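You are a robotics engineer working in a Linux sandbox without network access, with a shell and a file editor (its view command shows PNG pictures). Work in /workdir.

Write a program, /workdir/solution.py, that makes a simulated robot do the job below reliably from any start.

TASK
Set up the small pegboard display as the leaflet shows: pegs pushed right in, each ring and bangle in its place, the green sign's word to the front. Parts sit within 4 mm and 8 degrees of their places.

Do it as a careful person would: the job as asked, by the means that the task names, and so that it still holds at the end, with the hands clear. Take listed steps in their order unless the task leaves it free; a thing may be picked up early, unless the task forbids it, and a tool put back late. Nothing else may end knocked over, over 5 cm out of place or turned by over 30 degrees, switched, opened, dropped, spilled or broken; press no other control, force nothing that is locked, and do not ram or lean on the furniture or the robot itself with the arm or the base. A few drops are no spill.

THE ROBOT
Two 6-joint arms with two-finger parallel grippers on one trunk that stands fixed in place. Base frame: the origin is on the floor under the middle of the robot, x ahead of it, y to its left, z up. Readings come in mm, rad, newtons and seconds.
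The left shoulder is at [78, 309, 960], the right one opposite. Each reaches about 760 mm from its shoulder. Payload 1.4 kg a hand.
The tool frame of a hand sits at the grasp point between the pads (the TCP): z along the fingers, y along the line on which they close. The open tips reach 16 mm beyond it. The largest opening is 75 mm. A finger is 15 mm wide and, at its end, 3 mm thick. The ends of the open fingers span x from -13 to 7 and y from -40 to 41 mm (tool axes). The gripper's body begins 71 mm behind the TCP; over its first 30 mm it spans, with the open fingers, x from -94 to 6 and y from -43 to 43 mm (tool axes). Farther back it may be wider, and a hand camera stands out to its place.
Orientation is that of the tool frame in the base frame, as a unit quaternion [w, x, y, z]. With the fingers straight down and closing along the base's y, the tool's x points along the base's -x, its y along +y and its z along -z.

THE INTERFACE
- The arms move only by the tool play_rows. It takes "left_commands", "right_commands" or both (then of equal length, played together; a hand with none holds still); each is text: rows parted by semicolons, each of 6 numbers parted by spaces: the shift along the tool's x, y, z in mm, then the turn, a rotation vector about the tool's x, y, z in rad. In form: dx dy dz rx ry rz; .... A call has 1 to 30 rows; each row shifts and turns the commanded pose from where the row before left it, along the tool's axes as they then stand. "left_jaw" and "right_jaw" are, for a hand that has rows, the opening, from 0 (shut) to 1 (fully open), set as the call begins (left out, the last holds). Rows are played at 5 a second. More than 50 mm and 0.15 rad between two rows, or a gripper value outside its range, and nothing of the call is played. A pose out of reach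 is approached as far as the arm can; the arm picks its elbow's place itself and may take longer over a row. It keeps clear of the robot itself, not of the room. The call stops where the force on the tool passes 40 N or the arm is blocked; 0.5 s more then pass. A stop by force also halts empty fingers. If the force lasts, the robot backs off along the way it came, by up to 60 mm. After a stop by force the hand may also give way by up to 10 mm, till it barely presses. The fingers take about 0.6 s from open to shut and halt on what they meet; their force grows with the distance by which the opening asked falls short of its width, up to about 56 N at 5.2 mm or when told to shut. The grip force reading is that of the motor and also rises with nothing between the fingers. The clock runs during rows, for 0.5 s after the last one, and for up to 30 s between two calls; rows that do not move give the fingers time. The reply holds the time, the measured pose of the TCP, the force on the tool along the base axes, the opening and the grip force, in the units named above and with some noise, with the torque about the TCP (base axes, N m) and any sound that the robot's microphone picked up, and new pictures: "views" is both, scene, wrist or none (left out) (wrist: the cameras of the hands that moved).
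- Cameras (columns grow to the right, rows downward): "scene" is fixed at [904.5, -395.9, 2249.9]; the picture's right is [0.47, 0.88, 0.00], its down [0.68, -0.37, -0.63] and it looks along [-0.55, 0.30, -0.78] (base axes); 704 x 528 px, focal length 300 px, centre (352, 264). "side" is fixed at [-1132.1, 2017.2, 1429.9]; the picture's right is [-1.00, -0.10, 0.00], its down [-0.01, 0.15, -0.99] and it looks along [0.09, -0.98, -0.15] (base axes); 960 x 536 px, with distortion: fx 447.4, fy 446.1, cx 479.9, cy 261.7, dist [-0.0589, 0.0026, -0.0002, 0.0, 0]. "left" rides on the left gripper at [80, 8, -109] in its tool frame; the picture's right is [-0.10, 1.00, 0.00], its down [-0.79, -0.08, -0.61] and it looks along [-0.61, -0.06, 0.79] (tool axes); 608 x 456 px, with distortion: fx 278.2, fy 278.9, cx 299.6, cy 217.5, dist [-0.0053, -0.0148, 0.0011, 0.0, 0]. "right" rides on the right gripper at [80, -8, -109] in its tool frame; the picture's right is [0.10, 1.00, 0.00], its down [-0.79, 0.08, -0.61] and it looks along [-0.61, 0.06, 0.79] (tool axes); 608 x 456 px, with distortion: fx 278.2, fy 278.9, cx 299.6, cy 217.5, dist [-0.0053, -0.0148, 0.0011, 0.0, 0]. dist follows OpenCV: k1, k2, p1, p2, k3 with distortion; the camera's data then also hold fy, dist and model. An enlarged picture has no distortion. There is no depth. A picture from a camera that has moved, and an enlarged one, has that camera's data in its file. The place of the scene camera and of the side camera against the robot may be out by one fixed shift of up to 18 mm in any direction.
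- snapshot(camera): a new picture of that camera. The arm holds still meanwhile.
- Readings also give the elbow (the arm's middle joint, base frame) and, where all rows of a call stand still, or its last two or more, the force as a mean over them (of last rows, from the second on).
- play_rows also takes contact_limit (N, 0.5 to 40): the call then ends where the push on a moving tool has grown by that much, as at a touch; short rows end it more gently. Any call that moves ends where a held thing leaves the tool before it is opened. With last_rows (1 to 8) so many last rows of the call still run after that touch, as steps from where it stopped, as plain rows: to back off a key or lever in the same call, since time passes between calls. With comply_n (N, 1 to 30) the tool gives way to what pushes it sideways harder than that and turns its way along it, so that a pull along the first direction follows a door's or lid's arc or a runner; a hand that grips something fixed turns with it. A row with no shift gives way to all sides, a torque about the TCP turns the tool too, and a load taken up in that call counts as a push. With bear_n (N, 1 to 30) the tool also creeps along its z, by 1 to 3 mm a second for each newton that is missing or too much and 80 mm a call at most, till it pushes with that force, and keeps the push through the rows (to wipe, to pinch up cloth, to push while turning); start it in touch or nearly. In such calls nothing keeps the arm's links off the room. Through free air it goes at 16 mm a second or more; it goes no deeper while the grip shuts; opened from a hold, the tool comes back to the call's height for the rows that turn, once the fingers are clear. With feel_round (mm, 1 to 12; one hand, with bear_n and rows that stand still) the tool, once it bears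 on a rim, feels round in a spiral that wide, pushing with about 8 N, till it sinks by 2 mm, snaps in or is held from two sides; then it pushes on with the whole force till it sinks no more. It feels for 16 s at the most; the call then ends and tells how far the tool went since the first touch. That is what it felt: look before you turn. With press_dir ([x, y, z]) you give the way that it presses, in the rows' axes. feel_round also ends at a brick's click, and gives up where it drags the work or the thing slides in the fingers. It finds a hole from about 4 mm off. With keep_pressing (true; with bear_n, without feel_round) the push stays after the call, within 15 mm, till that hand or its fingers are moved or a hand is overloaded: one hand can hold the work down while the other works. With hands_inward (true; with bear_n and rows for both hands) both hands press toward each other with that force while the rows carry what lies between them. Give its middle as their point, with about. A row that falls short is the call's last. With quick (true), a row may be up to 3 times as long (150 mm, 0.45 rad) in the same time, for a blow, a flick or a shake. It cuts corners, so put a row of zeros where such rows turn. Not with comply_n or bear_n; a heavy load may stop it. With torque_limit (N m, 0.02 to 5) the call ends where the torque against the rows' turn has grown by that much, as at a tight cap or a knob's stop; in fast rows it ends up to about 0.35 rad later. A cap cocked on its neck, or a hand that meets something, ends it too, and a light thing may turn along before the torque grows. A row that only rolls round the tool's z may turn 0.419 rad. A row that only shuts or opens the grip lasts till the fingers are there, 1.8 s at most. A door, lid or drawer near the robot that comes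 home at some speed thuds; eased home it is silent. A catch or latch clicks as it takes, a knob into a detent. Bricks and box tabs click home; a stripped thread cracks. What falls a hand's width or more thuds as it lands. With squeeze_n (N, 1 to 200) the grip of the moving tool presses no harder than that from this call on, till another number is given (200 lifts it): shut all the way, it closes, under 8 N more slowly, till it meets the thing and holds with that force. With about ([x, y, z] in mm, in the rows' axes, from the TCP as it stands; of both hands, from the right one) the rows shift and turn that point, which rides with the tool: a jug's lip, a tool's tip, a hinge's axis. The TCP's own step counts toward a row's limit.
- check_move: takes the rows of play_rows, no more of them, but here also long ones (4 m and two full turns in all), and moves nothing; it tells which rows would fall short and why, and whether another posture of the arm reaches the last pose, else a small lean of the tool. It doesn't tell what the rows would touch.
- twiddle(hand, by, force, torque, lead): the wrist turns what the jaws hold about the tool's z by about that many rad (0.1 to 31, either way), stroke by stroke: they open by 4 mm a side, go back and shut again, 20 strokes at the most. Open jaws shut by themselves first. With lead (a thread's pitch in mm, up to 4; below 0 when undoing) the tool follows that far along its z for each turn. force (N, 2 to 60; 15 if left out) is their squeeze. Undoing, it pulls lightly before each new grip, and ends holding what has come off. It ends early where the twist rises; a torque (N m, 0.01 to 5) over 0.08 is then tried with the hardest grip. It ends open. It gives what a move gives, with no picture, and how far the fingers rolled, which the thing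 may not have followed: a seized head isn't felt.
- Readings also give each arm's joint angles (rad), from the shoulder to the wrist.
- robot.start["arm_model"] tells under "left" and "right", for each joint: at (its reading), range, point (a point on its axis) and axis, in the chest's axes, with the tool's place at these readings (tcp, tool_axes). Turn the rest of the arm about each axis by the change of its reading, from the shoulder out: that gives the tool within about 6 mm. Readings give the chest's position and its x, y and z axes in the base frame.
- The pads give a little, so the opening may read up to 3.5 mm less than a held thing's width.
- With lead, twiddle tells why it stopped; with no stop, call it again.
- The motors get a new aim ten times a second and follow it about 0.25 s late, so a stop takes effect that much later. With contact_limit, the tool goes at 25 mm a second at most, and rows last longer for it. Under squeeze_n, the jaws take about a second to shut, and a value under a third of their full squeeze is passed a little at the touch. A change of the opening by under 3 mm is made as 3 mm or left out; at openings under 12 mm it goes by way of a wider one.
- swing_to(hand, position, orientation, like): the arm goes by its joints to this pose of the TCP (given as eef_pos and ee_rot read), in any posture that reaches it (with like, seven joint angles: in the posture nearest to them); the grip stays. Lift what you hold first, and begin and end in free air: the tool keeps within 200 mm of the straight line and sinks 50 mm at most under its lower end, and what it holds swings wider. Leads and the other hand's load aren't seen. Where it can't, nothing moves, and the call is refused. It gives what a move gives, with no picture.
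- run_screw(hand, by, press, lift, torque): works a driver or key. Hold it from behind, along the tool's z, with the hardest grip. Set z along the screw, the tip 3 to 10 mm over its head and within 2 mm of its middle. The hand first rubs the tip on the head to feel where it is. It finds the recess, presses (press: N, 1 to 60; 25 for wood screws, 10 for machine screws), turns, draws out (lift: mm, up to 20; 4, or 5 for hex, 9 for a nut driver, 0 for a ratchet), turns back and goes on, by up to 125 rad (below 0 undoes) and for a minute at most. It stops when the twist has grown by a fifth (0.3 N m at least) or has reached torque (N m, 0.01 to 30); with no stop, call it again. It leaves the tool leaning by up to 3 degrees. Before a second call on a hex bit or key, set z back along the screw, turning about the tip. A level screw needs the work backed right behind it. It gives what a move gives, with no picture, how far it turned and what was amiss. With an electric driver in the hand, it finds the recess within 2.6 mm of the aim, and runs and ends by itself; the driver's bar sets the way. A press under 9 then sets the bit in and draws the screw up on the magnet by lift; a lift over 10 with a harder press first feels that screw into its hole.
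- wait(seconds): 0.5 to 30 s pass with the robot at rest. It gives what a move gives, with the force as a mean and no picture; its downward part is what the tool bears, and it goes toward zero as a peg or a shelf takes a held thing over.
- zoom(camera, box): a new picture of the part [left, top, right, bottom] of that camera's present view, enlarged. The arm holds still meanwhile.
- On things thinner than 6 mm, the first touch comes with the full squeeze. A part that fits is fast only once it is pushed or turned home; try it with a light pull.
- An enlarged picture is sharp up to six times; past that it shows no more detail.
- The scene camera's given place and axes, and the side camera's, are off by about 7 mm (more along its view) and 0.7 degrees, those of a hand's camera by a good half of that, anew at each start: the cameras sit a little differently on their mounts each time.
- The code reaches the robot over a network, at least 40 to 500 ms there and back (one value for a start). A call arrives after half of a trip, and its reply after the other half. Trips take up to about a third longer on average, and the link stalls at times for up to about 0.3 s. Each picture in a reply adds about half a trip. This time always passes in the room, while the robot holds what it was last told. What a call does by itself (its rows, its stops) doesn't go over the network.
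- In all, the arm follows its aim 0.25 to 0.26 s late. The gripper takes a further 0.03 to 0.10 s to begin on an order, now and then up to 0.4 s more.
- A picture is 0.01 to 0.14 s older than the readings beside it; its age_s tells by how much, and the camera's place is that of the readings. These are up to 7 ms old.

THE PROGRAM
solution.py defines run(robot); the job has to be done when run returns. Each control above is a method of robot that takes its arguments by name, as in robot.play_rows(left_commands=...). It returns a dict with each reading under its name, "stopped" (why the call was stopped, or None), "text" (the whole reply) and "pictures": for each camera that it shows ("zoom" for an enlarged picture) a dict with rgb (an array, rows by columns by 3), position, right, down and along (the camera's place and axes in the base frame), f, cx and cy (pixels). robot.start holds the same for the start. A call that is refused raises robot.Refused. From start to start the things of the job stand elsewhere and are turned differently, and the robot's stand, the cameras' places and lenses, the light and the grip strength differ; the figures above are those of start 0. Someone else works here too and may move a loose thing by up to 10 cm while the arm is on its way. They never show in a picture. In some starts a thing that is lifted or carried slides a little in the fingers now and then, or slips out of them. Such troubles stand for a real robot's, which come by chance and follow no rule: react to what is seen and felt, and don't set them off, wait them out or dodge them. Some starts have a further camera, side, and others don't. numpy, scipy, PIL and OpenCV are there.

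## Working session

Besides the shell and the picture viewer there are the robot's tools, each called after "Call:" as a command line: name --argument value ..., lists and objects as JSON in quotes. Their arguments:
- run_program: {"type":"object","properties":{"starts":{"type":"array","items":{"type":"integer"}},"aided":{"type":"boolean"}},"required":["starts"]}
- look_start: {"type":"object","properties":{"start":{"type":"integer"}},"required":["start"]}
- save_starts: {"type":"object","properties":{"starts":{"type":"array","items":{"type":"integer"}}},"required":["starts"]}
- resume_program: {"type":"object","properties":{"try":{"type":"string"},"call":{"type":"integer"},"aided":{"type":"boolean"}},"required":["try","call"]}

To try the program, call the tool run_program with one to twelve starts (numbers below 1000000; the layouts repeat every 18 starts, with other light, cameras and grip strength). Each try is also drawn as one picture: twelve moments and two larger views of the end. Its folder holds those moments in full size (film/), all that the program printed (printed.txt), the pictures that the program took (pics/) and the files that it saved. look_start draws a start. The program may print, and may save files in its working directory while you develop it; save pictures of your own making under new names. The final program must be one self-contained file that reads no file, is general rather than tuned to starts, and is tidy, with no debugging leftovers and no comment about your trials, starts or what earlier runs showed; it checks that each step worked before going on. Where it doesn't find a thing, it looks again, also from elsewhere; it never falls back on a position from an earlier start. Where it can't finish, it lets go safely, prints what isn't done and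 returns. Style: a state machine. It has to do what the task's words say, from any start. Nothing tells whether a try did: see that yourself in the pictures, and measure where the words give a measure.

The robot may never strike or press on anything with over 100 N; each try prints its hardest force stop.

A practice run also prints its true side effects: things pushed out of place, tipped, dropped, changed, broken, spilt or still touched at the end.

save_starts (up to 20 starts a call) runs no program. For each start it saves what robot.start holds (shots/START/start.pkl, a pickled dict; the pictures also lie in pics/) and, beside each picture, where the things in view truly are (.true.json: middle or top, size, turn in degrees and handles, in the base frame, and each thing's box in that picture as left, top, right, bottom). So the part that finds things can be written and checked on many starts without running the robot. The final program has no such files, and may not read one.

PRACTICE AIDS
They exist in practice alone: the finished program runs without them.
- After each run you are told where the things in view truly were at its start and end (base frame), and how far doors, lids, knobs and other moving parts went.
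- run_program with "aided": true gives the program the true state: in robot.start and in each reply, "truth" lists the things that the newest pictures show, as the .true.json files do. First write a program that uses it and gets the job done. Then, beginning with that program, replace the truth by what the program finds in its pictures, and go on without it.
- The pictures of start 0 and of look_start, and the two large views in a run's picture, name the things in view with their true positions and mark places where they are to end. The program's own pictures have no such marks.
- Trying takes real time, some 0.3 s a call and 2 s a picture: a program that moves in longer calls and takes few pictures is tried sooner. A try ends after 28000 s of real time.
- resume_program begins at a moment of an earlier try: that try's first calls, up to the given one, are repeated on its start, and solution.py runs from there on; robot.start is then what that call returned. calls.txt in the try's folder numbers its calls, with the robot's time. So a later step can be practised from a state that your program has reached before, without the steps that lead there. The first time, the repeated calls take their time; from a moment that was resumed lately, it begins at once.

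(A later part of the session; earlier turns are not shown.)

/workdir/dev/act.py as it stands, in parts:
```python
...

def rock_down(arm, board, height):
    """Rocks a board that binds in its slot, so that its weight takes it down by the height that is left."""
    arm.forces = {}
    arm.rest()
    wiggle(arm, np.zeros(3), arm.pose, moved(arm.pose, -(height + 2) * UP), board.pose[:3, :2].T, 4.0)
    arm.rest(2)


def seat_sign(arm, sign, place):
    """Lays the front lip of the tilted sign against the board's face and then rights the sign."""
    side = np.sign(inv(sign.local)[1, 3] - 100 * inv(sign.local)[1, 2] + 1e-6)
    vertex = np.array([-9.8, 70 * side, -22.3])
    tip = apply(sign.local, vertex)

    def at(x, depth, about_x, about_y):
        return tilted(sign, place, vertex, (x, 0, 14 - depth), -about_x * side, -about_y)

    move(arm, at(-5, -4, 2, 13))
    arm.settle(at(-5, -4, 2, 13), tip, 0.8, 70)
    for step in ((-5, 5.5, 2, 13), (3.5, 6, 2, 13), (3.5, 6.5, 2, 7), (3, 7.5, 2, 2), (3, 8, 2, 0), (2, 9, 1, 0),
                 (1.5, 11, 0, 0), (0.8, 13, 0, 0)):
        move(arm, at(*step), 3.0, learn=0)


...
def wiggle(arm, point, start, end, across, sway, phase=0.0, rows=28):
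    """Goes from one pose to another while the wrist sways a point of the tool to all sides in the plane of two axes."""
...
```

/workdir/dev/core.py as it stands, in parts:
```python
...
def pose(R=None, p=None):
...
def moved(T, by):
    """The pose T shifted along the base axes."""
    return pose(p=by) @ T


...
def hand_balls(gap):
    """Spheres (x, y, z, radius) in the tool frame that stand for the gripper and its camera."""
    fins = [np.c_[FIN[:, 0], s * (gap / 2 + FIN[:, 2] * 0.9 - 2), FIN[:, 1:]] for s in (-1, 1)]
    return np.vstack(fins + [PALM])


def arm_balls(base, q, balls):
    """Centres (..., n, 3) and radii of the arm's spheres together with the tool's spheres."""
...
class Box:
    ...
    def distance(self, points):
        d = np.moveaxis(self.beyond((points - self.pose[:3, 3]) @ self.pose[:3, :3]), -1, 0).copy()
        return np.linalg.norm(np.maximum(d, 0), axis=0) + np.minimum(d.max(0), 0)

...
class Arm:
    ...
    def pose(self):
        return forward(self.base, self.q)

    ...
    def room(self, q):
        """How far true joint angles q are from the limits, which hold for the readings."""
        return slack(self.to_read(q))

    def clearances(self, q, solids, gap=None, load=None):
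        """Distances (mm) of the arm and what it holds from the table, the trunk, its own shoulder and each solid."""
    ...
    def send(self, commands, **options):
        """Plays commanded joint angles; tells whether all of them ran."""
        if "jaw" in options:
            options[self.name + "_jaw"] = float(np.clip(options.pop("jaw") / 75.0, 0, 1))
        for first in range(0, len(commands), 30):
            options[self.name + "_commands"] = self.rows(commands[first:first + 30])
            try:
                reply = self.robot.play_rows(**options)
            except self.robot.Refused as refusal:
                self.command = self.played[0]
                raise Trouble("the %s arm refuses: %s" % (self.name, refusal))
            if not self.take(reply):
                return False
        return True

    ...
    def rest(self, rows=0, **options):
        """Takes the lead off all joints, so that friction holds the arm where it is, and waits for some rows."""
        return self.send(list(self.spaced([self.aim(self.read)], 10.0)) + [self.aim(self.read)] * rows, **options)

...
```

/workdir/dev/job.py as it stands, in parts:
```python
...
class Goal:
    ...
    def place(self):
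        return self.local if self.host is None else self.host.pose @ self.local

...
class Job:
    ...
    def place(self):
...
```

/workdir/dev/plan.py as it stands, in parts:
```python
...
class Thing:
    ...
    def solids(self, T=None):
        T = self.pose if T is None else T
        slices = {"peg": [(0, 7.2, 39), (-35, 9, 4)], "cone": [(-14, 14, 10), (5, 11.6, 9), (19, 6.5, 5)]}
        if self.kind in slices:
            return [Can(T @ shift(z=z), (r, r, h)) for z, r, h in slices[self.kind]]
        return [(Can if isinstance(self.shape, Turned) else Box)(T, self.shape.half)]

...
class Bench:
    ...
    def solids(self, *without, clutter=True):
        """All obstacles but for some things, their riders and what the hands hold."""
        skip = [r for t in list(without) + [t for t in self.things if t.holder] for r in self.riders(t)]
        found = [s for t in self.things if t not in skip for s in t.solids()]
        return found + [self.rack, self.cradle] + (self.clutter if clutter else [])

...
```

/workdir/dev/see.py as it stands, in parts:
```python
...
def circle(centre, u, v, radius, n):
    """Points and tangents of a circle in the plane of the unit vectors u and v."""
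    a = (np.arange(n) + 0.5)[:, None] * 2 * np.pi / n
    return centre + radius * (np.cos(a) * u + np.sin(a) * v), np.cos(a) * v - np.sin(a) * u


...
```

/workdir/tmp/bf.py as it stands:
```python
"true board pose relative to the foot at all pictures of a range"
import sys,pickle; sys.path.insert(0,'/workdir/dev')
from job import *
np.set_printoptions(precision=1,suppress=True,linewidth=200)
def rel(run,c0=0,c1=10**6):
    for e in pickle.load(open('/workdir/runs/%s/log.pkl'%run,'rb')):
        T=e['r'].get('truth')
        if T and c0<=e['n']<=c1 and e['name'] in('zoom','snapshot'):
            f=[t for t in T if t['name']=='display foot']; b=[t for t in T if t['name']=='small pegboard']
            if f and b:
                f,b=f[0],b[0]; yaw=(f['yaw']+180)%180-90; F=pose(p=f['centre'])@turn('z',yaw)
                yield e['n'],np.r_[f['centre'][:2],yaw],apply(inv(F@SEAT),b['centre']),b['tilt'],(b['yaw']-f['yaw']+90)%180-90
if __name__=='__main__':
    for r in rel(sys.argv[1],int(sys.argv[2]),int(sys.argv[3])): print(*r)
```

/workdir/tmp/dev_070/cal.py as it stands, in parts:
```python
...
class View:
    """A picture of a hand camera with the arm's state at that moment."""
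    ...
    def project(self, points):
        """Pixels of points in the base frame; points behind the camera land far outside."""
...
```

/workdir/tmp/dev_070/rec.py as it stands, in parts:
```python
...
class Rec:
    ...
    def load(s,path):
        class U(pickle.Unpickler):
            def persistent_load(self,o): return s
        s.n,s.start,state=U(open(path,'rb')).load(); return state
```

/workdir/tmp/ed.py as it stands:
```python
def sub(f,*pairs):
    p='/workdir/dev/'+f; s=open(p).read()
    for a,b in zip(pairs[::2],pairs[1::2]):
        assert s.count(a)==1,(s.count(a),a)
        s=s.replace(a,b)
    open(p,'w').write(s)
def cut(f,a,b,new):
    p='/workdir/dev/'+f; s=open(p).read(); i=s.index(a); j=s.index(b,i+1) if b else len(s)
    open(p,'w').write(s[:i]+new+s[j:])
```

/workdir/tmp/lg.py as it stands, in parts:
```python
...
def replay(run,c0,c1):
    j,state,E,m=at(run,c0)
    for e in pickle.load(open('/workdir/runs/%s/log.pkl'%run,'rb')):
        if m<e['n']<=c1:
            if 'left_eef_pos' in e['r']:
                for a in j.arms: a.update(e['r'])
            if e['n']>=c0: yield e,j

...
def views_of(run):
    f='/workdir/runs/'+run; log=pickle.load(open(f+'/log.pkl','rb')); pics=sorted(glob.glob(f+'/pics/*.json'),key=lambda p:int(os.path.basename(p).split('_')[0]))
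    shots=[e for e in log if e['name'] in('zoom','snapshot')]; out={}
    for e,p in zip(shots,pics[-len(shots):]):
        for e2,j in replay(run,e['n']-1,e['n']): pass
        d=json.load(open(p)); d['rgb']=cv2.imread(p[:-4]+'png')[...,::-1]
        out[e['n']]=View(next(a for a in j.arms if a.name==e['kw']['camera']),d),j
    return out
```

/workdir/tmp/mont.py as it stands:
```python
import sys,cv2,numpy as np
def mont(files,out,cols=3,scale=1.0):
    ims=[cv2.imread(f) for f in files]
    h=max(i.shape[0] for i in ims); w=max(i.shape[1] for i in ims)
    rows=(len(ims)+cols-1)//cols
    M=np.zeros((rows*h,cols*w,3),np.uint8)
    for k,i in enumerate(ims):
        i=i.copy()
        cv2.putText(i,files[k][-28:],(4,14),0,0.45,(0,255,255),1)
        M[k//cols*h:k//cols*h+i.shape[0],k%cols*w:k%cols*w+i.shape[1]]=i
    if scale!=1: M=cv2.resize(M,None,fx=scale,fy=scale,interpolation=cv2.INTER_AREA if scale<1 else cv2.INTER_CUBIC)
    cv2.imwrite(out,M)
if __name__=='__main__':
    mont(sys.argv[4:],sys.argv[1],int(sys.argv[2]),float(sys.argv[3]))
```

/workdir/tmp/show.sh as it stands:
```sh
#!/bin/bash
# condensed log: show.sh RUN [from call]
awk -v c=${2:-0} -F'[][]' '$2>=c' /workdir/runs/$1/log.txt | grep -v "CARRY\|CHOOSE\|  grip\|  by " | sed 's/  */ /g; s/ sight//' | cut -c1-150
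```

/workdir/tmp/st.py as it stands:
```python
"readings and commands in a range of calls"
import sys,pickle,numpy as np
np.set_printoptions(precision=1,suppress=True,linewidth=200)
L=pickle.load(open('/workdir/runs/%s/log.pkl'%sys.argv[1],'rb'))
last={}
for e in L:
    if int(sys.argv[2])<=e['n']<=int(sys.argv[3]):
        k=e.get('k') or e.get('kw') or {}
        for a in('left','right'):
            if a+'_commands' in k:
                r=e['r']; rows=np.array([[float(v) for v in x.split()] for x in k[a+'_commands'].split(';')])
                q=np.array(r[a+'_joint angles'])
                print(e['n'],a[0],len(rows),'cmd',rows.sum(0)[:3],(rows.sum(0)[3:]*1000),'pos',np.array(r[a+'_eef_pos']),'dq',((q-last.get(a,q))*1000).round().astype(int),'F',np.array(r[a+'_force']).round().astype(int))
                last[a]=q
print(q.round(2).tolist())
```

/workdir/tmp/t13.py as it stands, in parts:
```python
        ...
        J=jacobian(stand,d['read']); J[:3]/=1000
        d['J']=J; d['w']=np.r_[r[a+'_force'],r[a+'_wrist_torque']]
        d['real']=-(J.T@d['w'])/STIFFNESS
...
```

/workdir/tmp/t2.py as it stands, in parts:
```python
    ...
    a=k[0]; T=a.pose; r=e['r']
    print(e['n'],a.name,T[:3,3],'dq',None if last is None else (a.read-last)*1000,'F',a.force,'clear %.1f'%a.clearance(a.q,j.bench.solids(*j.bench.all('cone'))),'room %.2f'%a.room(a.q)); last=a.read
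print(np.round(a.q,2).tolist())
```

```bash
cd /workdir; export OMP_NUM_THREADS=1 OPENBLAS_NUM_THREADS=1; bash tmp/show.sh 075_start139 170; python tmp/st.py 075_start139 176 199; cd tmp; python bf.py 075_start139 150 340
```

```text
[170] settle 1.17 in 2
[182] foot sup 0.98/0.98 n 181 d [ 2.9 -2.3 0.5] [-0.3 1.3 0.5] err [ 3. 1.6 -1.5]
[182] board held sup 0.93/0.92 n 423 d [-0.6 -0.6 1.5] [ 0. -0.7 -0.2] err [ 0.6 -0.1 0.4]
[187] foot sup 0.97/0.97 n 176 d [ 0.8 2.1 -0.2] [0.1 0.6 0.3] err [ 2.5 1.1 -1.2]
[187] board held sup 0.94/0.95 n 427 d [ 0.4 0.1 -0.7] [0. 0.6 0.1] err [0.5 0. 0.3]
[192] foot sup 0.98/0.99 n 174 d [-1.2 2.1 -0.7] [0.4 0. 0.3] err [ 1.2 0.7 -0.7]
[192] board held sup 0.94/0.96 n 424 d [ 0.9 -0.3 -1.2] [ 0. 0.8 -0.1] err [0.4 0.1 0.2]
[192] TROUBLE the board has not gone into the slot ['place', 'sink_board']
[192] RECOVER board 103s
[199] settle 12.11 in 5
[202] PLACE board 122s
[208] foot sup 0.94/0.98 n 239 d [-9. 0.4 -0.1] [-0.1 0.1 0.8] err [ 1.2 0.3 -0.8]
[208] board held sup 0.93/0.95 n 372 d [-2. -0.8 3.3] [ 0.3 -2.8 -0.2] err [-0.1 0.8 0.1]
[211] foot sup 0.95/0.98 n 244 d [-0.2 -0.1 0.2] [-0. -0. -0.] err [ 1. 0.2 -0.6]
[211] board held sup 0.95/0.96 n 367 d [-0.9 -0. -0.2] [-0.1 -0.1 0.1] err [-0.3 0. -0.2]
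[219] settle 0.82 in 8
[221] foot sup 0.94/0.99 n 191 d [ 0.2 -0. 0.1] [ 0.1 -0.2 -0. ] err [ 1.2 0.2 -0.5]
[221] board held sup 0.94/0.98 n 388 d [ 0.9 1.4 -0.1] [ 0. -0. -0.1] err [-0.2 0.1 -0.5]
[225] settle 0.96 in 3
[237] foot sup 0.96/0.97 n 183 d [ 3.2 -4.1 0.2] [-0.1 0.7 0.1] err [ 1.4 -0. -0.8]
[237] board held sup 0.94/0.96 n 419 d [-1.5 -0.7 2. ] [ 0. -0.9 0.2] err [ 0.8 -0. -0.4]
[242] foot sup 0.99/0.99 n 163 d [-0.5 2.4 -0.6] [ 0.2 -0. 0.3] err [ 1.1 0.5 -0.6]
[242] board held sup 0.94/0.95 n 410 d [ 1.1 0.4 -1.2] [-0.2 0.8 -0.1] err [ 0.2 -0.5 -0.4]
[247] foot sup 0.98/0.99 n 162 d [-0.1 1. -0.6] [0.2 0. 0.1] err [ 1. -0.5 -0.6]
[247] board held sup 0.97/0.98 n 415 d [ 0.5 0.1 -0.7] [ 0.1 0.5 -0.1] err [ 0.5 0.1 -0.1]
[251] CHECK board 216s
[253] foot sup 0.98/0.99 n 159 d [-0.1 0.7 -0.2] [ 0.1 -0.1 0.1] err [ 0.9 0.2 -0.8]
[253] board sup 0.94/0.98 n 404 d [-1.3 1. 0.6] [-0.3 0. -0.2] err [ 0.5 -0.1 0.4]
[253] misfit 0.2 mm 0.1 deg [-0.16 -0.09 -0.12]
176 l 2 cmd [1.3 6.5 0.3] [ 27.5   0.8 -29.3] pos [535.6 108.4 990.2] dq [0 0 0 0 0 0 0] F [ 2 -2 -4]
177 l 2 cmd [0.1 0.2 4.8] [-0.5 18.2 -1.5] pos [535.7 105.7 988.3] dq [  6  14   0 -19  14   2   0] F [-6  0 -6]
178 l 2 cmd [0.9 0.3 5.5] [-0.5 18.3 -1.5] pos [538.  102.7 986.2] dq [  8  26   0 -38  30  12  -2] F [-5  1 -6]
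179 l 15 cmd [-29.5  33.2  -2.3] [-18.4 -67.5  72.9] pos [554.2 105.7 989.4] dq [ -17  107    0 -194  136  -21  -18] F [-2  0 -4]
180 l 8 cmd [ 43.8 -17.    9.8] [ 42.7 139.4 -94.2] pos [552.9 105.7 987.4] dq [ 0 -2  0  5  2  2 -5] F [-1  0  1]
181 r 3 cmd [ 0.8 -0.5  0. ] [-0.5  1.5  1.4] pos [490.6 -30.2 887. ] dq [0 0 0 0 0 0 0] F [0 1 0]
183 l 1 cmd [-4.3  0.  -1.8] [ -3.1 -12.6  13.2] pos [552.8 105.4 987.4] dq [ 2  0  0  0  0  0 -2] F [-4  0 -2]
184 l 28 cmd [17.7 -2.8 13.4] [16.4 10.4 -3. ] pos [549.6 105.4 984.2] dq [  0 -33   0  75 -61  -5  -5] F [-9  0  2]
185 l 4 cmd [-14.6  -0.5 -13.2] [-20.7 -25.9  22.8] pos [549.1 104.8 985.6] dq [ 1 -3  0  0  0  1  0] F [ 3 -1  3]
186 r 3 cmd [ 0.1 -0.2  0.4] [-0.1  0.2  0. ] pos [490.8 -30.1 886.6] dq [ 0  2  0  0 -2  0  0] F [1 0 0]
188 l 1 cmd [-1.3 -0.7 -0.7] [-0.5 -1.4  3. ] pos [548.8 104.3 985.8] dq [0 0 0 0 0 0 0] F [ 1 -1  0]
189 l 28 cmd [12.7 -4.9  9.1] [13.7  3.3  1.3] pos [545.6 102.8 983.9] dq [  6 -34   0  68 -59   4   2] F [3 0 7]
190 l 4 cmd [-11.6   0.3  -9.3] [-23.9 -17.3  15.3] pos [545.2 102.1 984.5] dq [ 1  0  0 -1  1  2  2] F [ 4 -1  3]
191 r 3 cmd [ 0.4 -0.2  0.1] [-0.   0.2  0.4] pos [490.5 -30.1 886.3] dq [0 0 0 1 0 0 0] F [1 0 1]
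193 l 3 cmd [-0.6 -0.8  0.1] [ 0.3  0.4 -0.2] pos [545.1 102.1 984.4] dq [ 2  0  0  1 -1  0  0] F [ 3 -1  2]
194 l 7 cmd [-17.9  -2.   -6.9] [-19.3  33.4  -3.8] pos [543.3  98.6 985.3] dq [ 23  30   0 -80  92  54  -6] F [-6  1 -7]
195 l 7 cmd [-19.7   1.9 -14.5] [-15.7 -52.1  52.3] pos [542.9  99.9 990.7] dq [ -2  -3   0 -17  19   0  -5] F [10 -2 -4]
196 l 3 cmd [-6.2  2.  -3.8] [-11.1 -14.9 -11.4] pos [543.2 100.4 990.8] dq [-2  1  0  0  2  0  2] F [ 1  0 -7]
197 l 3 cmd [-4.   1.1 -2.6] [ -4.7 -10.6  -1.8] pos [543.4 101.1 993.1] dq [-1  0  0 -9  9  0  2] F [-2  0 -8]
198 l 3 cmd [-3.5  1.3 -2.1] [ 3.7 -5.9 20.5] pos [542.4  99.5 999. ] dq [  5   0   0 -25  24   0   0] F [ -4   1 -10]
199 l 3 cmd [ 3.9 -0.4  6.2] [10.4 13.5 -7.2] pos [542.3 101.3 999.3] dq [-2  2  0 -7  9  3  0] F [-12   2  -8]
[0.27, 0.56, 0.0, 1.17, 0.78, 1.05, -0.61]
157 [539.  93.  31.] [-25.9  -2.2  55.5] 1 0.0
160 [539.  93.  31.] [-2.9 -0.9 38.5] 0 0.0
167 [539.  93.  31.] [ 3.8 -1.4 39.5] 1 1.0
182 [532.  94.  32.] [ 7.  -0.1 14.5] 4 0.0
187 [533.  95.  31.] [ 4.8  0.3 13.5] 2 0.0
192 [533.  95.  31.] [ 2.6  0.5 13.5] 1 0.0
202 [524.  96.  32.] [-14.7   2.9  32.5] 3 2.0
208 [524.  96.  32.] [-21.  -20.4  66.5] 5 -2.0
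211 [524.  96.  32.] [-1.1 -5.6 48.5] 1 -1.0
221 [524.  96.  32.] [ 2.  -0.5 36.5] 1 0.0
237 [523.  96.  32.] [ 3.9  0.6 12.5] 2 0.0
242 [523.  95.  32.] [ 3.1  1.2 12.5] 1 0.0
247 [523.  96.  32.] [1.2 0.  6.5] 1 0.0
253 [523.  96.  32.] [-0.5  1.1 -0.5] 0 0.0
```

```bash
cd /workdir/tmp; cat > e1.py <<'EOF'
from ed import *
cut('act.py','def rock_down','def seat_sign','''def rock_down(arm, board, place):
    """Holds a board that binds right over its slot and rocks it, so that it goes down."""
    home, arm.forces = place @ inv(board.local), {"press": (np.zeros(3), -2 * UP)}
    arm.rest()
    wiggle(arm, np.zeros(3), moved(home, (arm.pose - home)[2, 3] * UP), moved(home, -2 * UP), place[:3, :2].T, 4.0)
    arm.rest(2)


''')
sub('job.py','rock_down(arm, board, height)','rock_down(arm, board, goal.place)')
EOF
python e1.py
```

```text
(no output)
```

Call:
resume_program --try "072_start139" --call 152 --aided true

```text
start 139: the program ran to its end; ended at 393 s after 52 calls; force stops 0; side effects: none; picture: runs/076_start139/film.png
truly, at the start (base frame, mm): display foot middle [545.0, 76.0, 757.0], turned -91.0 degrees; small pegboard middle [481.0, 362.0, 865.0], turned 0.0 degrees; display peg middle [341.0, 158.0, 759.0], turned -88.0 degrees; display peg middle [342.0, 120.0, 759.0], turned -88.0 degrees; display peg middle [343.0, 84.0, 759.0], turned -88.0 degrees; display peg middle [344.0, 48.0, 759.0], turned -88.0 degrees; display peg middle [345.0, 12.0, 759.0], turned -88.0 degrees; display peg middle [347.0, -24.0, 759.0], turned -88.0 degrees; ring shelf middle [388.0, 247.0, 748.0], turned 15.0 degrees; ring cone middle [648.0, 47.0, 764.0], turned -37.0 degrees; wide band ring middle [639.0, -96.0, 744.0], turned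 -88.0 degrees; ring cone middle [642.0, -184.0, 764.0], turned -177.0 degrees; wide band ring middle [639.0, -243.0, 744.0], turned -92.0 degrees; resin bangle middle [466.0, -233.0, 748.0], turned -92.0 degrees; resin bangle middle [348.0, -148.0, 748.0], turned -90.0 degrees; resin bangle middle [344.0, -248.0, 748.0], turned -87.0 degrees
truly, at the end (base frame, mm): display foot middle [531.0, 97.0, 757.0], turned -58.0 degrees; small pegboard middle [538.0, 102.0, 864.0], turned -58.0 degrees; display peg middle [341.0, 158.0, 759.0], turned -88.0 degrees; display peg middle [342.0, 120.0, 759.0], turned -88.0 degrees; display peg middle [343.0, 84.0, 759.0], turned -88.0 degrees; display peg middle [344.0, 48.0, 759.0], turned -88.0 degrees; display peg middle [345.0, 12.0, 759.0], turned -88.0 degrees; display peg middle [347.0, -24.0, 759.0], turned -88.0 degrees; ring shelf middle [388.0, 247.0, 748.0], turned 15.0 degrees; ring cone middle [425.0, -5.0, 764.0], turned -112.0 degrees; wide band ring middle [639.0, -96.0, 744.0], turned -88.0 degrees; ring cone middle [642.0, -184.0, 764.0], turned -177.0 degrees; resin bangle middle [466.0, -233.0, 748.0], turned -92.0 degrees; resin bangle middle [348.0, -148.0, 748.0], turned -90.0 degrees; resin bangle middle [344.0, -248.0, 748.0], turned -87.0 degrees; resin bangle middle [477.0, -131.0, 748.0], turned -84.0 degrees
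```

```bash
cd /workdir; export OMP_NUM_THREADS=1 OPENBLAS_NUM_THREADS=1; bash tmp/show.sh 076_start139 170; python tmp/st.py 076_start139 176 199; cd tmp; python bf.py 076_start139 150 340
```

```text
[176] settle 0.64 in 6
[188] foot sup 0.99/0.99 n 160 d [ 3. -0.5 0.5] [-0.2 1. 0.6] err [ 2.8 1.1 -1.5]
[188] board held sup 0.92/0.92 n 424 d [-0.3 0.3 0.9] [-0.3 -0.2 -0. ] err [0.7 0. 0.3]
[193] foot sup 0.99/0.99 n 182 d [ 0.8 -0.7 -0.8] [0.4 0. 0.3] err [ 0.8 0.2 -0.8]
[193] board held sup 0.95/0.96 n 448 d [ 0. -0.3 0. ] [ 0.2 -0.1 -0.2] err [-0.1 0.4 -0.1]
[198] foot sup 0.99/0.99 n 184 d [ 1.9 -0.7 -0.7] [ 0.3 -0. 0.2] err [ 1.6 0.5 -0.7]
[198] board held sup 0.94/0.97 n 466 d [-0.4 0.3 0.5] [ 0.1 -0.4 0. ] err [ 0.1 0.2 -0.6]
[202] CHECK board 106s
[204] foot sup 0.98/0.99 n 183 d [ 0.4 0.3 -0.1] [ 0.1 -0. 0.1] err [ 2. 0.8 -0.8]
[204] board sup 0.94/0.97 n 465 d [-1.4 -0.1 0.8] [-0.3 -0.1 -0.3] err [ 0.4 -0.6 -0.4]
[204] misfit 0.5 mm 0.2 deg [-0.43 -0.15 0.11]
176 l 2 cmd [ 6.1 -3.1  5.8] [16.7 10.3 -3.2] pos [ 515.4   82.9 1013.5] dq [0 0 0 0 0 0 0] F [ 3  0 -4]
177 l 11 cmd [ 8.5 -1.6  8.2] [-25.9 -12.9  17.3] pos [ 516.4   81.4 1002.9] dq [  4  -2   0  49 -61   7   1] F [ 6 -1  0]
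178 l 15 cmd [ 36.2 -26.9  -2. ] [  80.7  107.6 -119.2] pos [508.5  85.3 997.2] dq [  0 -19   0  37   0   5  13] F [ 6 -2  0]
179 l 6 cmd [1.9 9.6 0.5] [ 41.8   2.4 -42.4] pos [512.8  91.6 998. ] dq [-32  26   0 -47  47 -50   1] F [-4 -1 -6]
180 l 6 cmd [2.6 9.6 1. ] [ 41.6   2.1 -43. ] pos [522.7  98.3 996.7] dq [-36  60   0 -89  71 -56   6] F [-3  1 -5]
181 l 2 cmd [2.2 6.4 1.1] [ 27.7   1.2 -29. ] pos [528.1 102.8 992.4] dq [-25  36   0 -42  32 -37   0] F [-6  0 -7]
182 l 2 cmd [1.3 6.5 0.4] [ 27.5   1.  -29.2] pos [533.7 106.7 989.2] dq [-19  42   0 -56  44 -31   1] F [-7  0 -7]
183 l 2 cmd [0.1 0.2 4.8] [-0.4 18.2 -1.3] pos [535.2 104.8 986.3] dq [  4  23   0 -32  24   2   2] F [-8  1 -9]
184 l 2 cmd [0.9 0.2 5.5] [-0.4 18.3 -1.3] pos [536.6 102.1 983.9] dq [  7  19   0 -26  21   8   2] F [-7  2 -5]
185 l 15 cmd [-29.7  33.4  -2.1] [-18.7 -68.1  72. ] pos [553.9 104.9 988.9] dq [ -18  112    0 -209  148  -17  -25] F [-10   0  -8]
186 l 8 cmd [ 44.3 -17.1  10.8] [ 44.2 146.6 -93.4] pos [552.5 104.8 987.3] dq [ 2  0  0  3  4  0 -1] F [2 0 2]
187 r 3 cmd [ 1.2 -0.5  0.3] [0.2 1.7 1.8] pos [489.4 -28.7 886.4] dq [0 0 0 0 0 0 0] F [1 0 0]
189 l 1 cmd [ 7.7 -2.5  3.1] [  9.5  23.5 -12.8] pos [552.5 105.1 986.8] dq [ 0  0  0  2  0  2 -2] F [2 0 5]
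190 l 28 cmd [ 16.6 -12.6  11.1] [-8.  -6.8  8.6] pos [541.5 101.7 977.4] dq [  16  -79    0  175 -138   21    7] F [0 2 5]
191 l 3 cmd [-6.4  0.9 -7.2] [-16.   -8.2  19.2] pos [541.6 102.  977.8] dq [ 0 -2  0 -2  2  0  0] F [-2  0  1]
192 r 3 cmd [ 0.7 -0.2  0.1] [0.2 1.1 0.5] pos [489.2 -28.5 886. ] dq [ 0  0  0  2 -2  0  0] F [2 0 1]
194 l 1 cmd [-0.2  0.2 -0.6] [-0.9  0.4 -0.2] pos [541.6 102.1 977.9] dq [0 0 0 0 0 0 0] F [-2  0  0]
195 l 28 cmd [ 8.5 -8.5  7.8] [ 3.  12.3 -0.8] pos [537.8  99.2 970.4] dq [ 15 -19   0  59 -51  26   3] F [4 0 5]
196 l 3 cmd [-3.4  3.2 -3.7] [-18.2  -5.   14.6] pos [538.   99.6 970.4] dq [-1  0  0  0  2  1  0] F [2 0 3]
197 r 3 cmd [ 0.4 -0.2  0.2] [-0.  -0.2 -0.1] pos [488.2 -29.3 883.9] dq [ 0  0  0  7 -5  0  0] F [0 0 0]
199 l 2 cmd [-12.8   4.   -4.9] [-15.4 -37.6  21.9] pos [538.5 100.2 971.2] dq [ 0 -2  0  0 -2 -1 -1] F [ 7 -1  2]
[0.28, 0.49, 0.0, 1.4, 0.56, 1.05, -0.59]
157 [539.  93.  31.] [-25.1  -2.7  55.5] 1 0.0
160 [539.  93.  31.] [-3.4 -1.7 38.5] 0 0.0
169 [539.  93.  31.] [ 3.1  1.4 36.5] 1 1.0
188 [532.  97.  32.] [ 6.  -1.8 14.5] 3 0.0
193 [532.  97.  32.] [1.2 0.  7.5] 1 0.0
198 [531.  97.  32.] [-0.2 -0.3  0.5] 0 0.0
204 [531.  97.  32.] [0.3 0.5 0.5] 0 0.0
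```

```bash
cd /workdir/tmp; cat > t1.py <<'EOF'
import glob,re,collections,numpy as np
out=[]
for f in sorted(glob.glob('/workdir/runs/0[67]*/log.txt')):
    if int(f.split('/')[-2][:3])<66: continue
    L=open(f).read().split('\n'); st=''
    for i,l in enumerate(L):
        w=l.split()
        if len(w)>1 and w[1].isupper() and w[1]!='TROUBLE': st=' '.join(w[1:3])
        if len(w)>2 and w[1]=='grip' and 'settle' in L[i-1] and not st.startswith('PRESS'):
            out.append((float(L[i-1].split()[2]),st,f.split('/')[-2],w[0],w[3],'TROUBLE' in L[i+1]))
a=np.array([o[0] for o in out]); print(len(a),np.percentile(a,[50,90,99]))
for o in sorted(out)[-28:]: print(o)
EOF
python t1.py
```

```text
857 [0.84   1.16   6.5824]
(2.58, 'PICK purple', '072_start140', '[1214]', '5.7', False)
(2.68, 'PICK shelf', '072_start135', '[604]', '49.4', False)
(2.84, 'PICK pink', '070_start127', '[1063]', '5.3', False)
(2.95, 'PICK peg', '068_start116', '[321]', '8.7', False)
(2.97, 'PICK cone', '068_start118', '[135]', '17.7', False)
(3.05, 'PICK cone', '070_start121', '[1072]', '26.8', False)
(3.07, 'PICK peg', '068_start117', '[345]', '12.4', False)
(3.1, 'PICK ring', '072_start140', '[956]', '21.2', False)
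(3.24, 'PICK cone', '072_start135', '[746]', '26.9', False)
(3.31, 'PICK ring', '071_start129', '[1299]', '21.4', False)
(3.39, 'PICK ring', '071_start129', '[1002]', '20.8', False)
(3.5, 'PICK cone', '071_start129', '[909]', '27.1', False)
(3.76, 'PICK ring', '072_start138', '[976]', '20.8', False)
(3.94, 'PICK purple', '072_start141', '[1184]', '6.3', False)
(4.08, 'PICK ring', '072_start135', '[822]', '21.0', False)
(4.58, 'PICK sign', '070_start128', '[1399]', '31.4', False)
(4.59, 'PICK cone', '071_start134', '[949]', '26.1', False)
(6.01, 'PICK cone', '072_start140', '[811]', '26.7', False)
(6.49, 'PICK cone', '070_start124', '[1068]', '27.0', False)
(6.7, 'PICK ring', '072_start136', '[1342]', '0.0', True)
(7.61, 'PICK ring', '072_start136', '[1286]', '0.0', True)
(7.63, 'PICK ring', '072_start136', '[1258]', '0.0', True)
(8.58, 'PICK ring', '072_start136', '[1314]', '0.0', True)
(8.83, 'PICK ring', '072_start136', '[1230]', '0.0', True)
(9.43, 'PICK cone', '072_start139', '[91]', '24.5', False)
(12.49, 'PICK ring', '072_start135', '[797]', '0.0', True)
(14.86, 'PICK purple', '068_start115', '[1240]', '0.0', True)
(19.01, 'PICK board', '066_start111', '[164]', '0.0', True)
```

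```bash
cd /workdir/tmp; export OMP_NUM_THREADS=1 OPENBLAS_NUM_THREADS=1; cat > t1.py <<'EOF'
from lg import *
np.set_printoptions(precision=1,suppress=True,linewidth=200)
for run,c in(('072_start136',1230),('072_start135',797),('072_start135',822),('072_start135',746),('072_start139',91),('072_start140',811),('072_start140',956),('072_start138',976),('070_start124',1068),('071_start134',949),('071_start129',909),('071_start129',1002),('071_start129',1299),('072_start141',1184),('070_start128',1399)):
  try:
    for e,j in replay(run,c-1,c-1):
        a=next(a for a in j.arms if a.name+'_commands' in e['kw']); th=j.step.thing; S=j.bench.solids(th)
        cl=a.clearances(a.q,S); k=cl[3:].argmin(); s=S[k]; R=a.pose[:3,:3]; r=e['r']
        print(run,c,th.kind,'pitch %.0f'%np.degrees(np.arcsin(-a.pose[2,0])),'dz %.1f'%(a.pose[2,3]-740),'table',cl[:3],'other %.1f'%cl[3+k],type(s).__name__,getattr(s,'half',''),'room %.2f'%a.room(a.q),'q2 %.2f'%a.q[2],'F',np.array(r[a.name+'_force']),'Mt',R.T@r[a.name+'_wrist_torque'])
  except Exception as x: print(run,c,repr(x))
EOF
python t1.py
```

```text
072_start136 1230 ring pitch -39 dz 24.5 table [ 11.8  30.  296.4] other -1.0 Box [ 22. 115.   8.] room 0.45 q2 1.31 F [-4.3 -5.8  8. ] Mt [ 0.3 -0.6  0. ]
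072_start135 797 cone pitch -42 dz 25.7 table [  8.9  30.  344.5] other 1.1 Can [11.4 11.4  4.5] room 0.29 q2 0.74 F [ 4.  -1.   2.3] Mt [ 0.2 -0.4  0.1]
072_start135 822 ring pitch -40 dz 20.9 table [  8.5  30.  336.4] other 21.0 Clutter  room 0.28 q2 0.87 F [ 9.6 -1.2  1.3] Mt [ 0.2 -0.5  0.1]
072_start135 746 cone pitch -35 dz 24.7 table [ 12.   30.  220.7] other 0.7 Can [14. 14. 10.] room 0.84 q2 1.74 F [1.9 3.6 1.7] Mt [-0.2 -0.3 -0. ]
072_start139 91 AttributeError("'NoneType' object has no attribute 'thing'")
072_start140 811 cone pitch -35 dz 27.1 table [ 14.5  30.  251.4] other 2.8 Can [14. 14. 10.] room 0.10 q2 1.84 F [-3.1  2.5  7.4] Mt [ 0.1 -0.8  0.1]
072_start140 956 ring pitch -40 dz 20.6 table [  8.4  30.  155.1] other 1.4 Box [ 22. 115.   8.] room 0.77 q2 2.29 F [ 1.4 -2.4  5. ] Mt [-0.1 -0.6  0.1]
072_start138 976 cone pitch -41 dz 19.7 table [  7.5  30.  305.9] other 1.5 Can [11.4 11.4  4.5] room 0.10 q2 1.38 F [ 0.7 -0.9  5.2] Mt [ 0.1 -0.7  0.1]
070_start124 1068 cone pitch 44 dz 17.2 table [  5.9  30.  353.5] other 1.4 Can [14. 14. 10.] room 0.57 q2 1.02 F [-5.1 -1.6 -0.2] Mt [-0.1 -0.1 -0. ]
071_start134 949 cone pitch -36 dz 28.0 table [ 15.4  30.  193.9] other 3.3 Can [14. 14. 10.] room 0.71 q2 1.78 F [-1.9  1.2  6.7] Mt [ 0.2 -0.7  0. ]
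071_start129 909 cone pitch 44 dz 19.1 table [  8.   30.  344.7] other 1.8 Can [14. 14. 10.] room 0.68 q2 1.12 F [-10.4  -4.8   3. ] Mt [-0.  -0.1 -0.1]
071_start129 1002 cone pitch 30 dz 16.2 table [  3.6  30.  296.3] other 1.4 Can [11.4 11.4  4.5] room 0.68 q2 1.13 F [-1.6 -0.5 -0.8] Mt [-0. -0.  0.]
071_start129 1299 ring pitch -39 dz 18.4 table [  6.2  30.  200.2] other 9.3 Box [ 22.  115.1   8. ] room 0.76 q2 2.05 F [-2.6 -0.6  3.2] Mt [-0.  -0.2 -0. ]
072_start141 1184 pink pitch 42 dz 15.0 table [  3.5  30.  361.6] other -11.2 Can [37.2 37.2  8. ] room 0.45 q2 0.91 F [ 3.9 -5.8  0.5] Mt [0.2 0.1 0.1]
070_start128 1399 purple pitch 45 dz 33.2 table [ 22.2  30.  252.9] other 5.6 Box [15.8 70.  22.3] room 1.08 q2 1.97 F [1.2 0.1 0. ] Mt [0.1 0.  0. ]
```

```bash
cd /workdir/tmp; export OMP_NUM_THREADS=1 OPENBLAS_NUM_THREADS=1; cat > t1.py <<'EOF'
from lg import *
np.set_printoptions(precision=1,suppress=True,linewidth=200)
for run,c in(('072_start135',797),('072_start135',822),('072_start135',746),('072_start140',811),('072_start140',956),('072_start138',976),('071_start134',949)):
    for e,j in replay(run,c-1,c-1):
        a=next(a for a in j.arms if a.name+'_commands' in e['kw']); th=min(j.bench.things,key=lambda t:np.linalg.norm(t.pose[:3,3]-a.pose[:3,3])); S=j.bench.solids(th)
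        B=hand_balls(a.gap); cen,r=arm_balls(a.base,a.q,B); print(run,c,th.kind,a.pose[:3,3],th.pose[:3,3],'q',a.q.round(2).tolist())
        D=np.array([s.distance(cen)-r for s in S])
        for k in np.argsort(D.min(1))[:2]:
            b=D[k].argmin(); print('    %.1f'%D[k,b],type(S[k]).__name__,getattr(S[k],'half',''),B[b-10] if b>9 else b)
EOF
python t1.py; python st.py 072_start140 804 812;  python st.py 072_start135 792 798
```

```text
072_start135 797 ring [ 620.  -257.3  765.7] [ 609.6 -252.2  744.1] q [-0.19, 1.4, 0.74, 0.89, 0.83, 1.66]
    18.6 Clutter  [ -82.    0. -102.   15.]
    22.2 Clutter  8
072_start135 822 ring [ 605.2 -255.1  760.9] [ 603.4 -251.   744.6] q [-0.18, 1.33, 0.87, 0.87, 0.87, 1.68]
    21.0 Clutter  [ -82.    0. -102.   15.]
    25.0 Clutter  8
072_start135 746 cone [ 394.9 -141.3  764.7] [ 394.6 -146.3  764.1] q [0.79, 0.88, 1.74, 0.73, 2.15, -1.25]
    4.5 Box [ 22. 115.   8.] [-82.   28.7 -67.   12. ]
    31.2 Can [9. 9. 4.] 8
072_start140 811 cone [406.8   7.  767.1] [407.9   8.3 763.8] q [-0.97, 0.83, 1.84, 0.25, 1.0, 1.97]
    6.4 Box [ 22. 115.   8.] [-82.  -28.8 -67.   12. ]
    7.7 Can [37.2 37.2  8. ] [-82.   28.8 -67.   12. ]
072_start140 956 ring [285.7 184.1 760.6] [287.5 183.6 745. ] q [0.08, 0.71, 2.29, 0.42, 2.23, -1.13]
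    1.4 Box [ 22. 115.   8.] [-33.  -22.7 -30.    9. ]
    25.0 Clutter  [ -2.   20.9 -22.    7. ]
072_start138 976 ring [ 564.6 -157.2  759.7] [ 563.3 -153.8  743.9] q [0.01, 1.09, 1.38, 0.45, 0.89, 1.93]
    8.4 Can [37.2 37.2  8. ] [-82. -31. -82.  13.]
    45.1 Clutter  [ -44.    0. -150.   32.]
071_start134 949 cone [232.4   2.4 768. ] [230.2   1.9 765.2] q [-0.68, 0.86, 1.78, 0.75, 2.16, -1.13]
    6.4 Box [ 22. 115.   8.] [-82.  -29.1 -67.   12. ]
    20.0 Clutter  [ 2.  21.9 12.   4. ]
804 l 3 cmd [ 6.4 -1.5 -3.7] [  2.4   4.3 -12.2] pos [410.  17. 791.] dq [0 0 0 0 0 0 0] F [-1  1  0]
806 l 7 cmd [-18.2   3.9  21.7] [-6.2 -0.9  0.5] pos [408.7  15.  769.7] dq [  6  60   0   0 -59  -2   0] F [-1  4  4]
807 l 2 cmd [-2.8 -1.8  4.6] [ 1.5 -6.5  5.6] pos [410.   15.8 769.4] dq [-6  2  0  0 -4  0 -7] F [-3  2  9]
808 l 2 cmd [-0.9 -0.7  2.3] [-0.6 -9.4 -3.7] pos [409.9  15.3 769.5] dq [ 2  0  0  0 -1  0  0] F [-2  4  8]
809 l 2 cmd [-0.5  0.8  0.5] [-2.9  3.  -1.5] pos [410.5  15.4 769.4] dq [-2  0  0 -1  0  0  0] F [-5  6 11]
810 l 2 cmd [-1.  -0.1  1. ] [-0.2 -6.7  0.4] pos [410.4  15.  769.3] dq [ 0  0  0  0  0 -2  0] F [-3  2  7]
811 l 7 cmd [ 9.4  0.3 -9.7] [ 1.8 16.6 -2.8] pos [410.4  14.9 769.9] dq [ 2 -2  0  0  1  2 -1] F [ 0 -1  2]
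812 l 3 cmd [ 14.8  -1.2 -19.7] [0.5 1.1 6.5] pos [409.9  17.1 783.4] dq [ -2 -39   0   0  51   2  -2] F [ 2 -2 -5]
[0.97, 0.78, 0.0, 1.83, 0.34, 2.18, -1.96]
792 r 3 cmd [-15.1  -3.8  22.3] [25.6 -5.8 28. ] pos [ 628.6 -245.   766.5] dq [0 0 0 0 0 0 0] F [-8  2  2]
793 r 2 cmd [-3.5 -0.4  2. ] [ -4.9  21.4 -15.5] pos [ 630.8 -245.   766.7] dq [ -4  10   0  -9 -14 -21  -5] F [ 5 -1  2]
794 r 3 cmd [-0.   1.1 -3.4] [-9.8 -3.9 -8. ] pos [ 632.8 -245.8  767.1] dq [ -1  -5   0  13 -23  -7   0] F [ 3 -1  1]
795 r 3 cmd [-1.5 -1.8  0.6] [1.8 7.2 3.9] pos [ 632.9 -246.   767.1] dq [  0  -4   0  10 -10   0   0] F [ 4 -1  3]
796 r 3 cmd [-1.7 -2.3  1.1] [ 4.  -2.   3.4] pos [ 632.6 -245.9  766.9] dq [ 0  0  0  4 -2 -2  0] F [ 4 -1  2]
797 r 7 cmd [ 8.8 12.6 -5.9] [-45.7  20.2 -41.5] pos [ 633.9 -246.5  767. ] dq [ -2   0   0   1 -10   0   0] F [ 3 -1  1]
798 r 6 cmd [-0.2  1.5 -0.2] [-6.7  1.6 -4.8] pos [ 642.1 -248.7  771.5] dq [ -2  -3   0  -1 -48  -5  -2] F [1 0 2]
[-0.16, 1.38, 0.0, 0.74, 0.79, 0.84, 1.75]
```

```bash
cd /workdir/tmp; export OMP_NUM_THREADS=1 OPENBLAS_NUM_THREADS=1; cat > t1.py <<'EOF'
from lg import *
np.set_printoptions(precision=1,suppress=True,linewidth=200)
run='072_start135'
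for e,j in replay(run,796,796):
    a=j.arms[1]; print(a.pose.round(2).tolist()); cen,r=arm_balls(a.base,a.q,hand_balls(a.gap)); low=np.argsort(cen[:,2]-r)[:30]
    print(np.c_[cen[low],r[low]][::3]); print(np.c_[cen[:10],r[:10]])
f='/workdir/runs/'+run
log=pickle.load(open(f+'/log.pkl','rb')); pics=sorted(glob.glob(f+'/pics/*.json'),key=lambda p:int(os.path.basename(p).split('_')[0]))
shots=[e for e in log if e['name'] in('zoom','snapshot')]
for e,p in zip(shots,pics[-len(shots):]):
    if 785<e['n']<812 and e['n']!=791:
        for e2,j in replay(run,e['n']-1,e['n']): pass
        d=json.load(open(p)); d['rgb']=cv2.imread(p[:-4]+'png')[...,::-1]
        v=View(next(a for a in j.arms if a.name==e['kw']['camera']),d)
        im=v.rgb[...,::-1].copy()
        for c in v.project(cen[10:]*[1,1,0]+[0,0,740]).astype(int): cv2.circle(im,tuple(c),2,(0,255,0),-1)
        cv2.imwrite('/tmp/d%d.jpg'%e['n'],im); print(e['n'])
EOF
python t1.py; python mont.py /tmp/m.jpg 2 1 /tmp/d[78]??.jpg
```

```text
[[0.14, 0.97, 0.22, 620.01], [0.72, -0.25, 0.64, -257.32], [0.68, 0.07, -0.73, 765.72], [0.0, 0.0, 0.0, 1.0]]
[[ 569.4 -353.4  757.9   12. ]
 [ 604.8 -247.2  753.7    4. ]
 [ 639.6 -256.3  756.1    4. ]
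 [ 637.8 -265.9  759.4    5. ]
 [ 560.5 -361.6  768.5   13. ]
 [ 590.5 -369.4  770.6   13. ]
 [ 635.2 -278.2  764.2    6. ]
 [ 639.1 -259.4  765.4    5. ]
 [ 637.2 -268.1  773.6    6. ]
 [ 594.9 -267.7  779.2    7. ]]
[[ 103.1 -306.5  963.4   45. ]
 [ 179.5 -320.9  978.6   45. ]
 [ 255.9 -335.4  993.7   45. ]
 [ 332.3 -349.8 1008.9   45. ]
 [ 391.3 -361.   989.5   40. ]
 [ 450.2 -372.1  970.2   40. ]
 [ 509.2 -383.3  950.9   40. ]
 [ 568.2 -394.4  931.6   40. ]
 [ 637.9 -407.5  866.1   42. ]
 [ 616.7 -403.6  900.7   30. ]]
788
803
806
809
```

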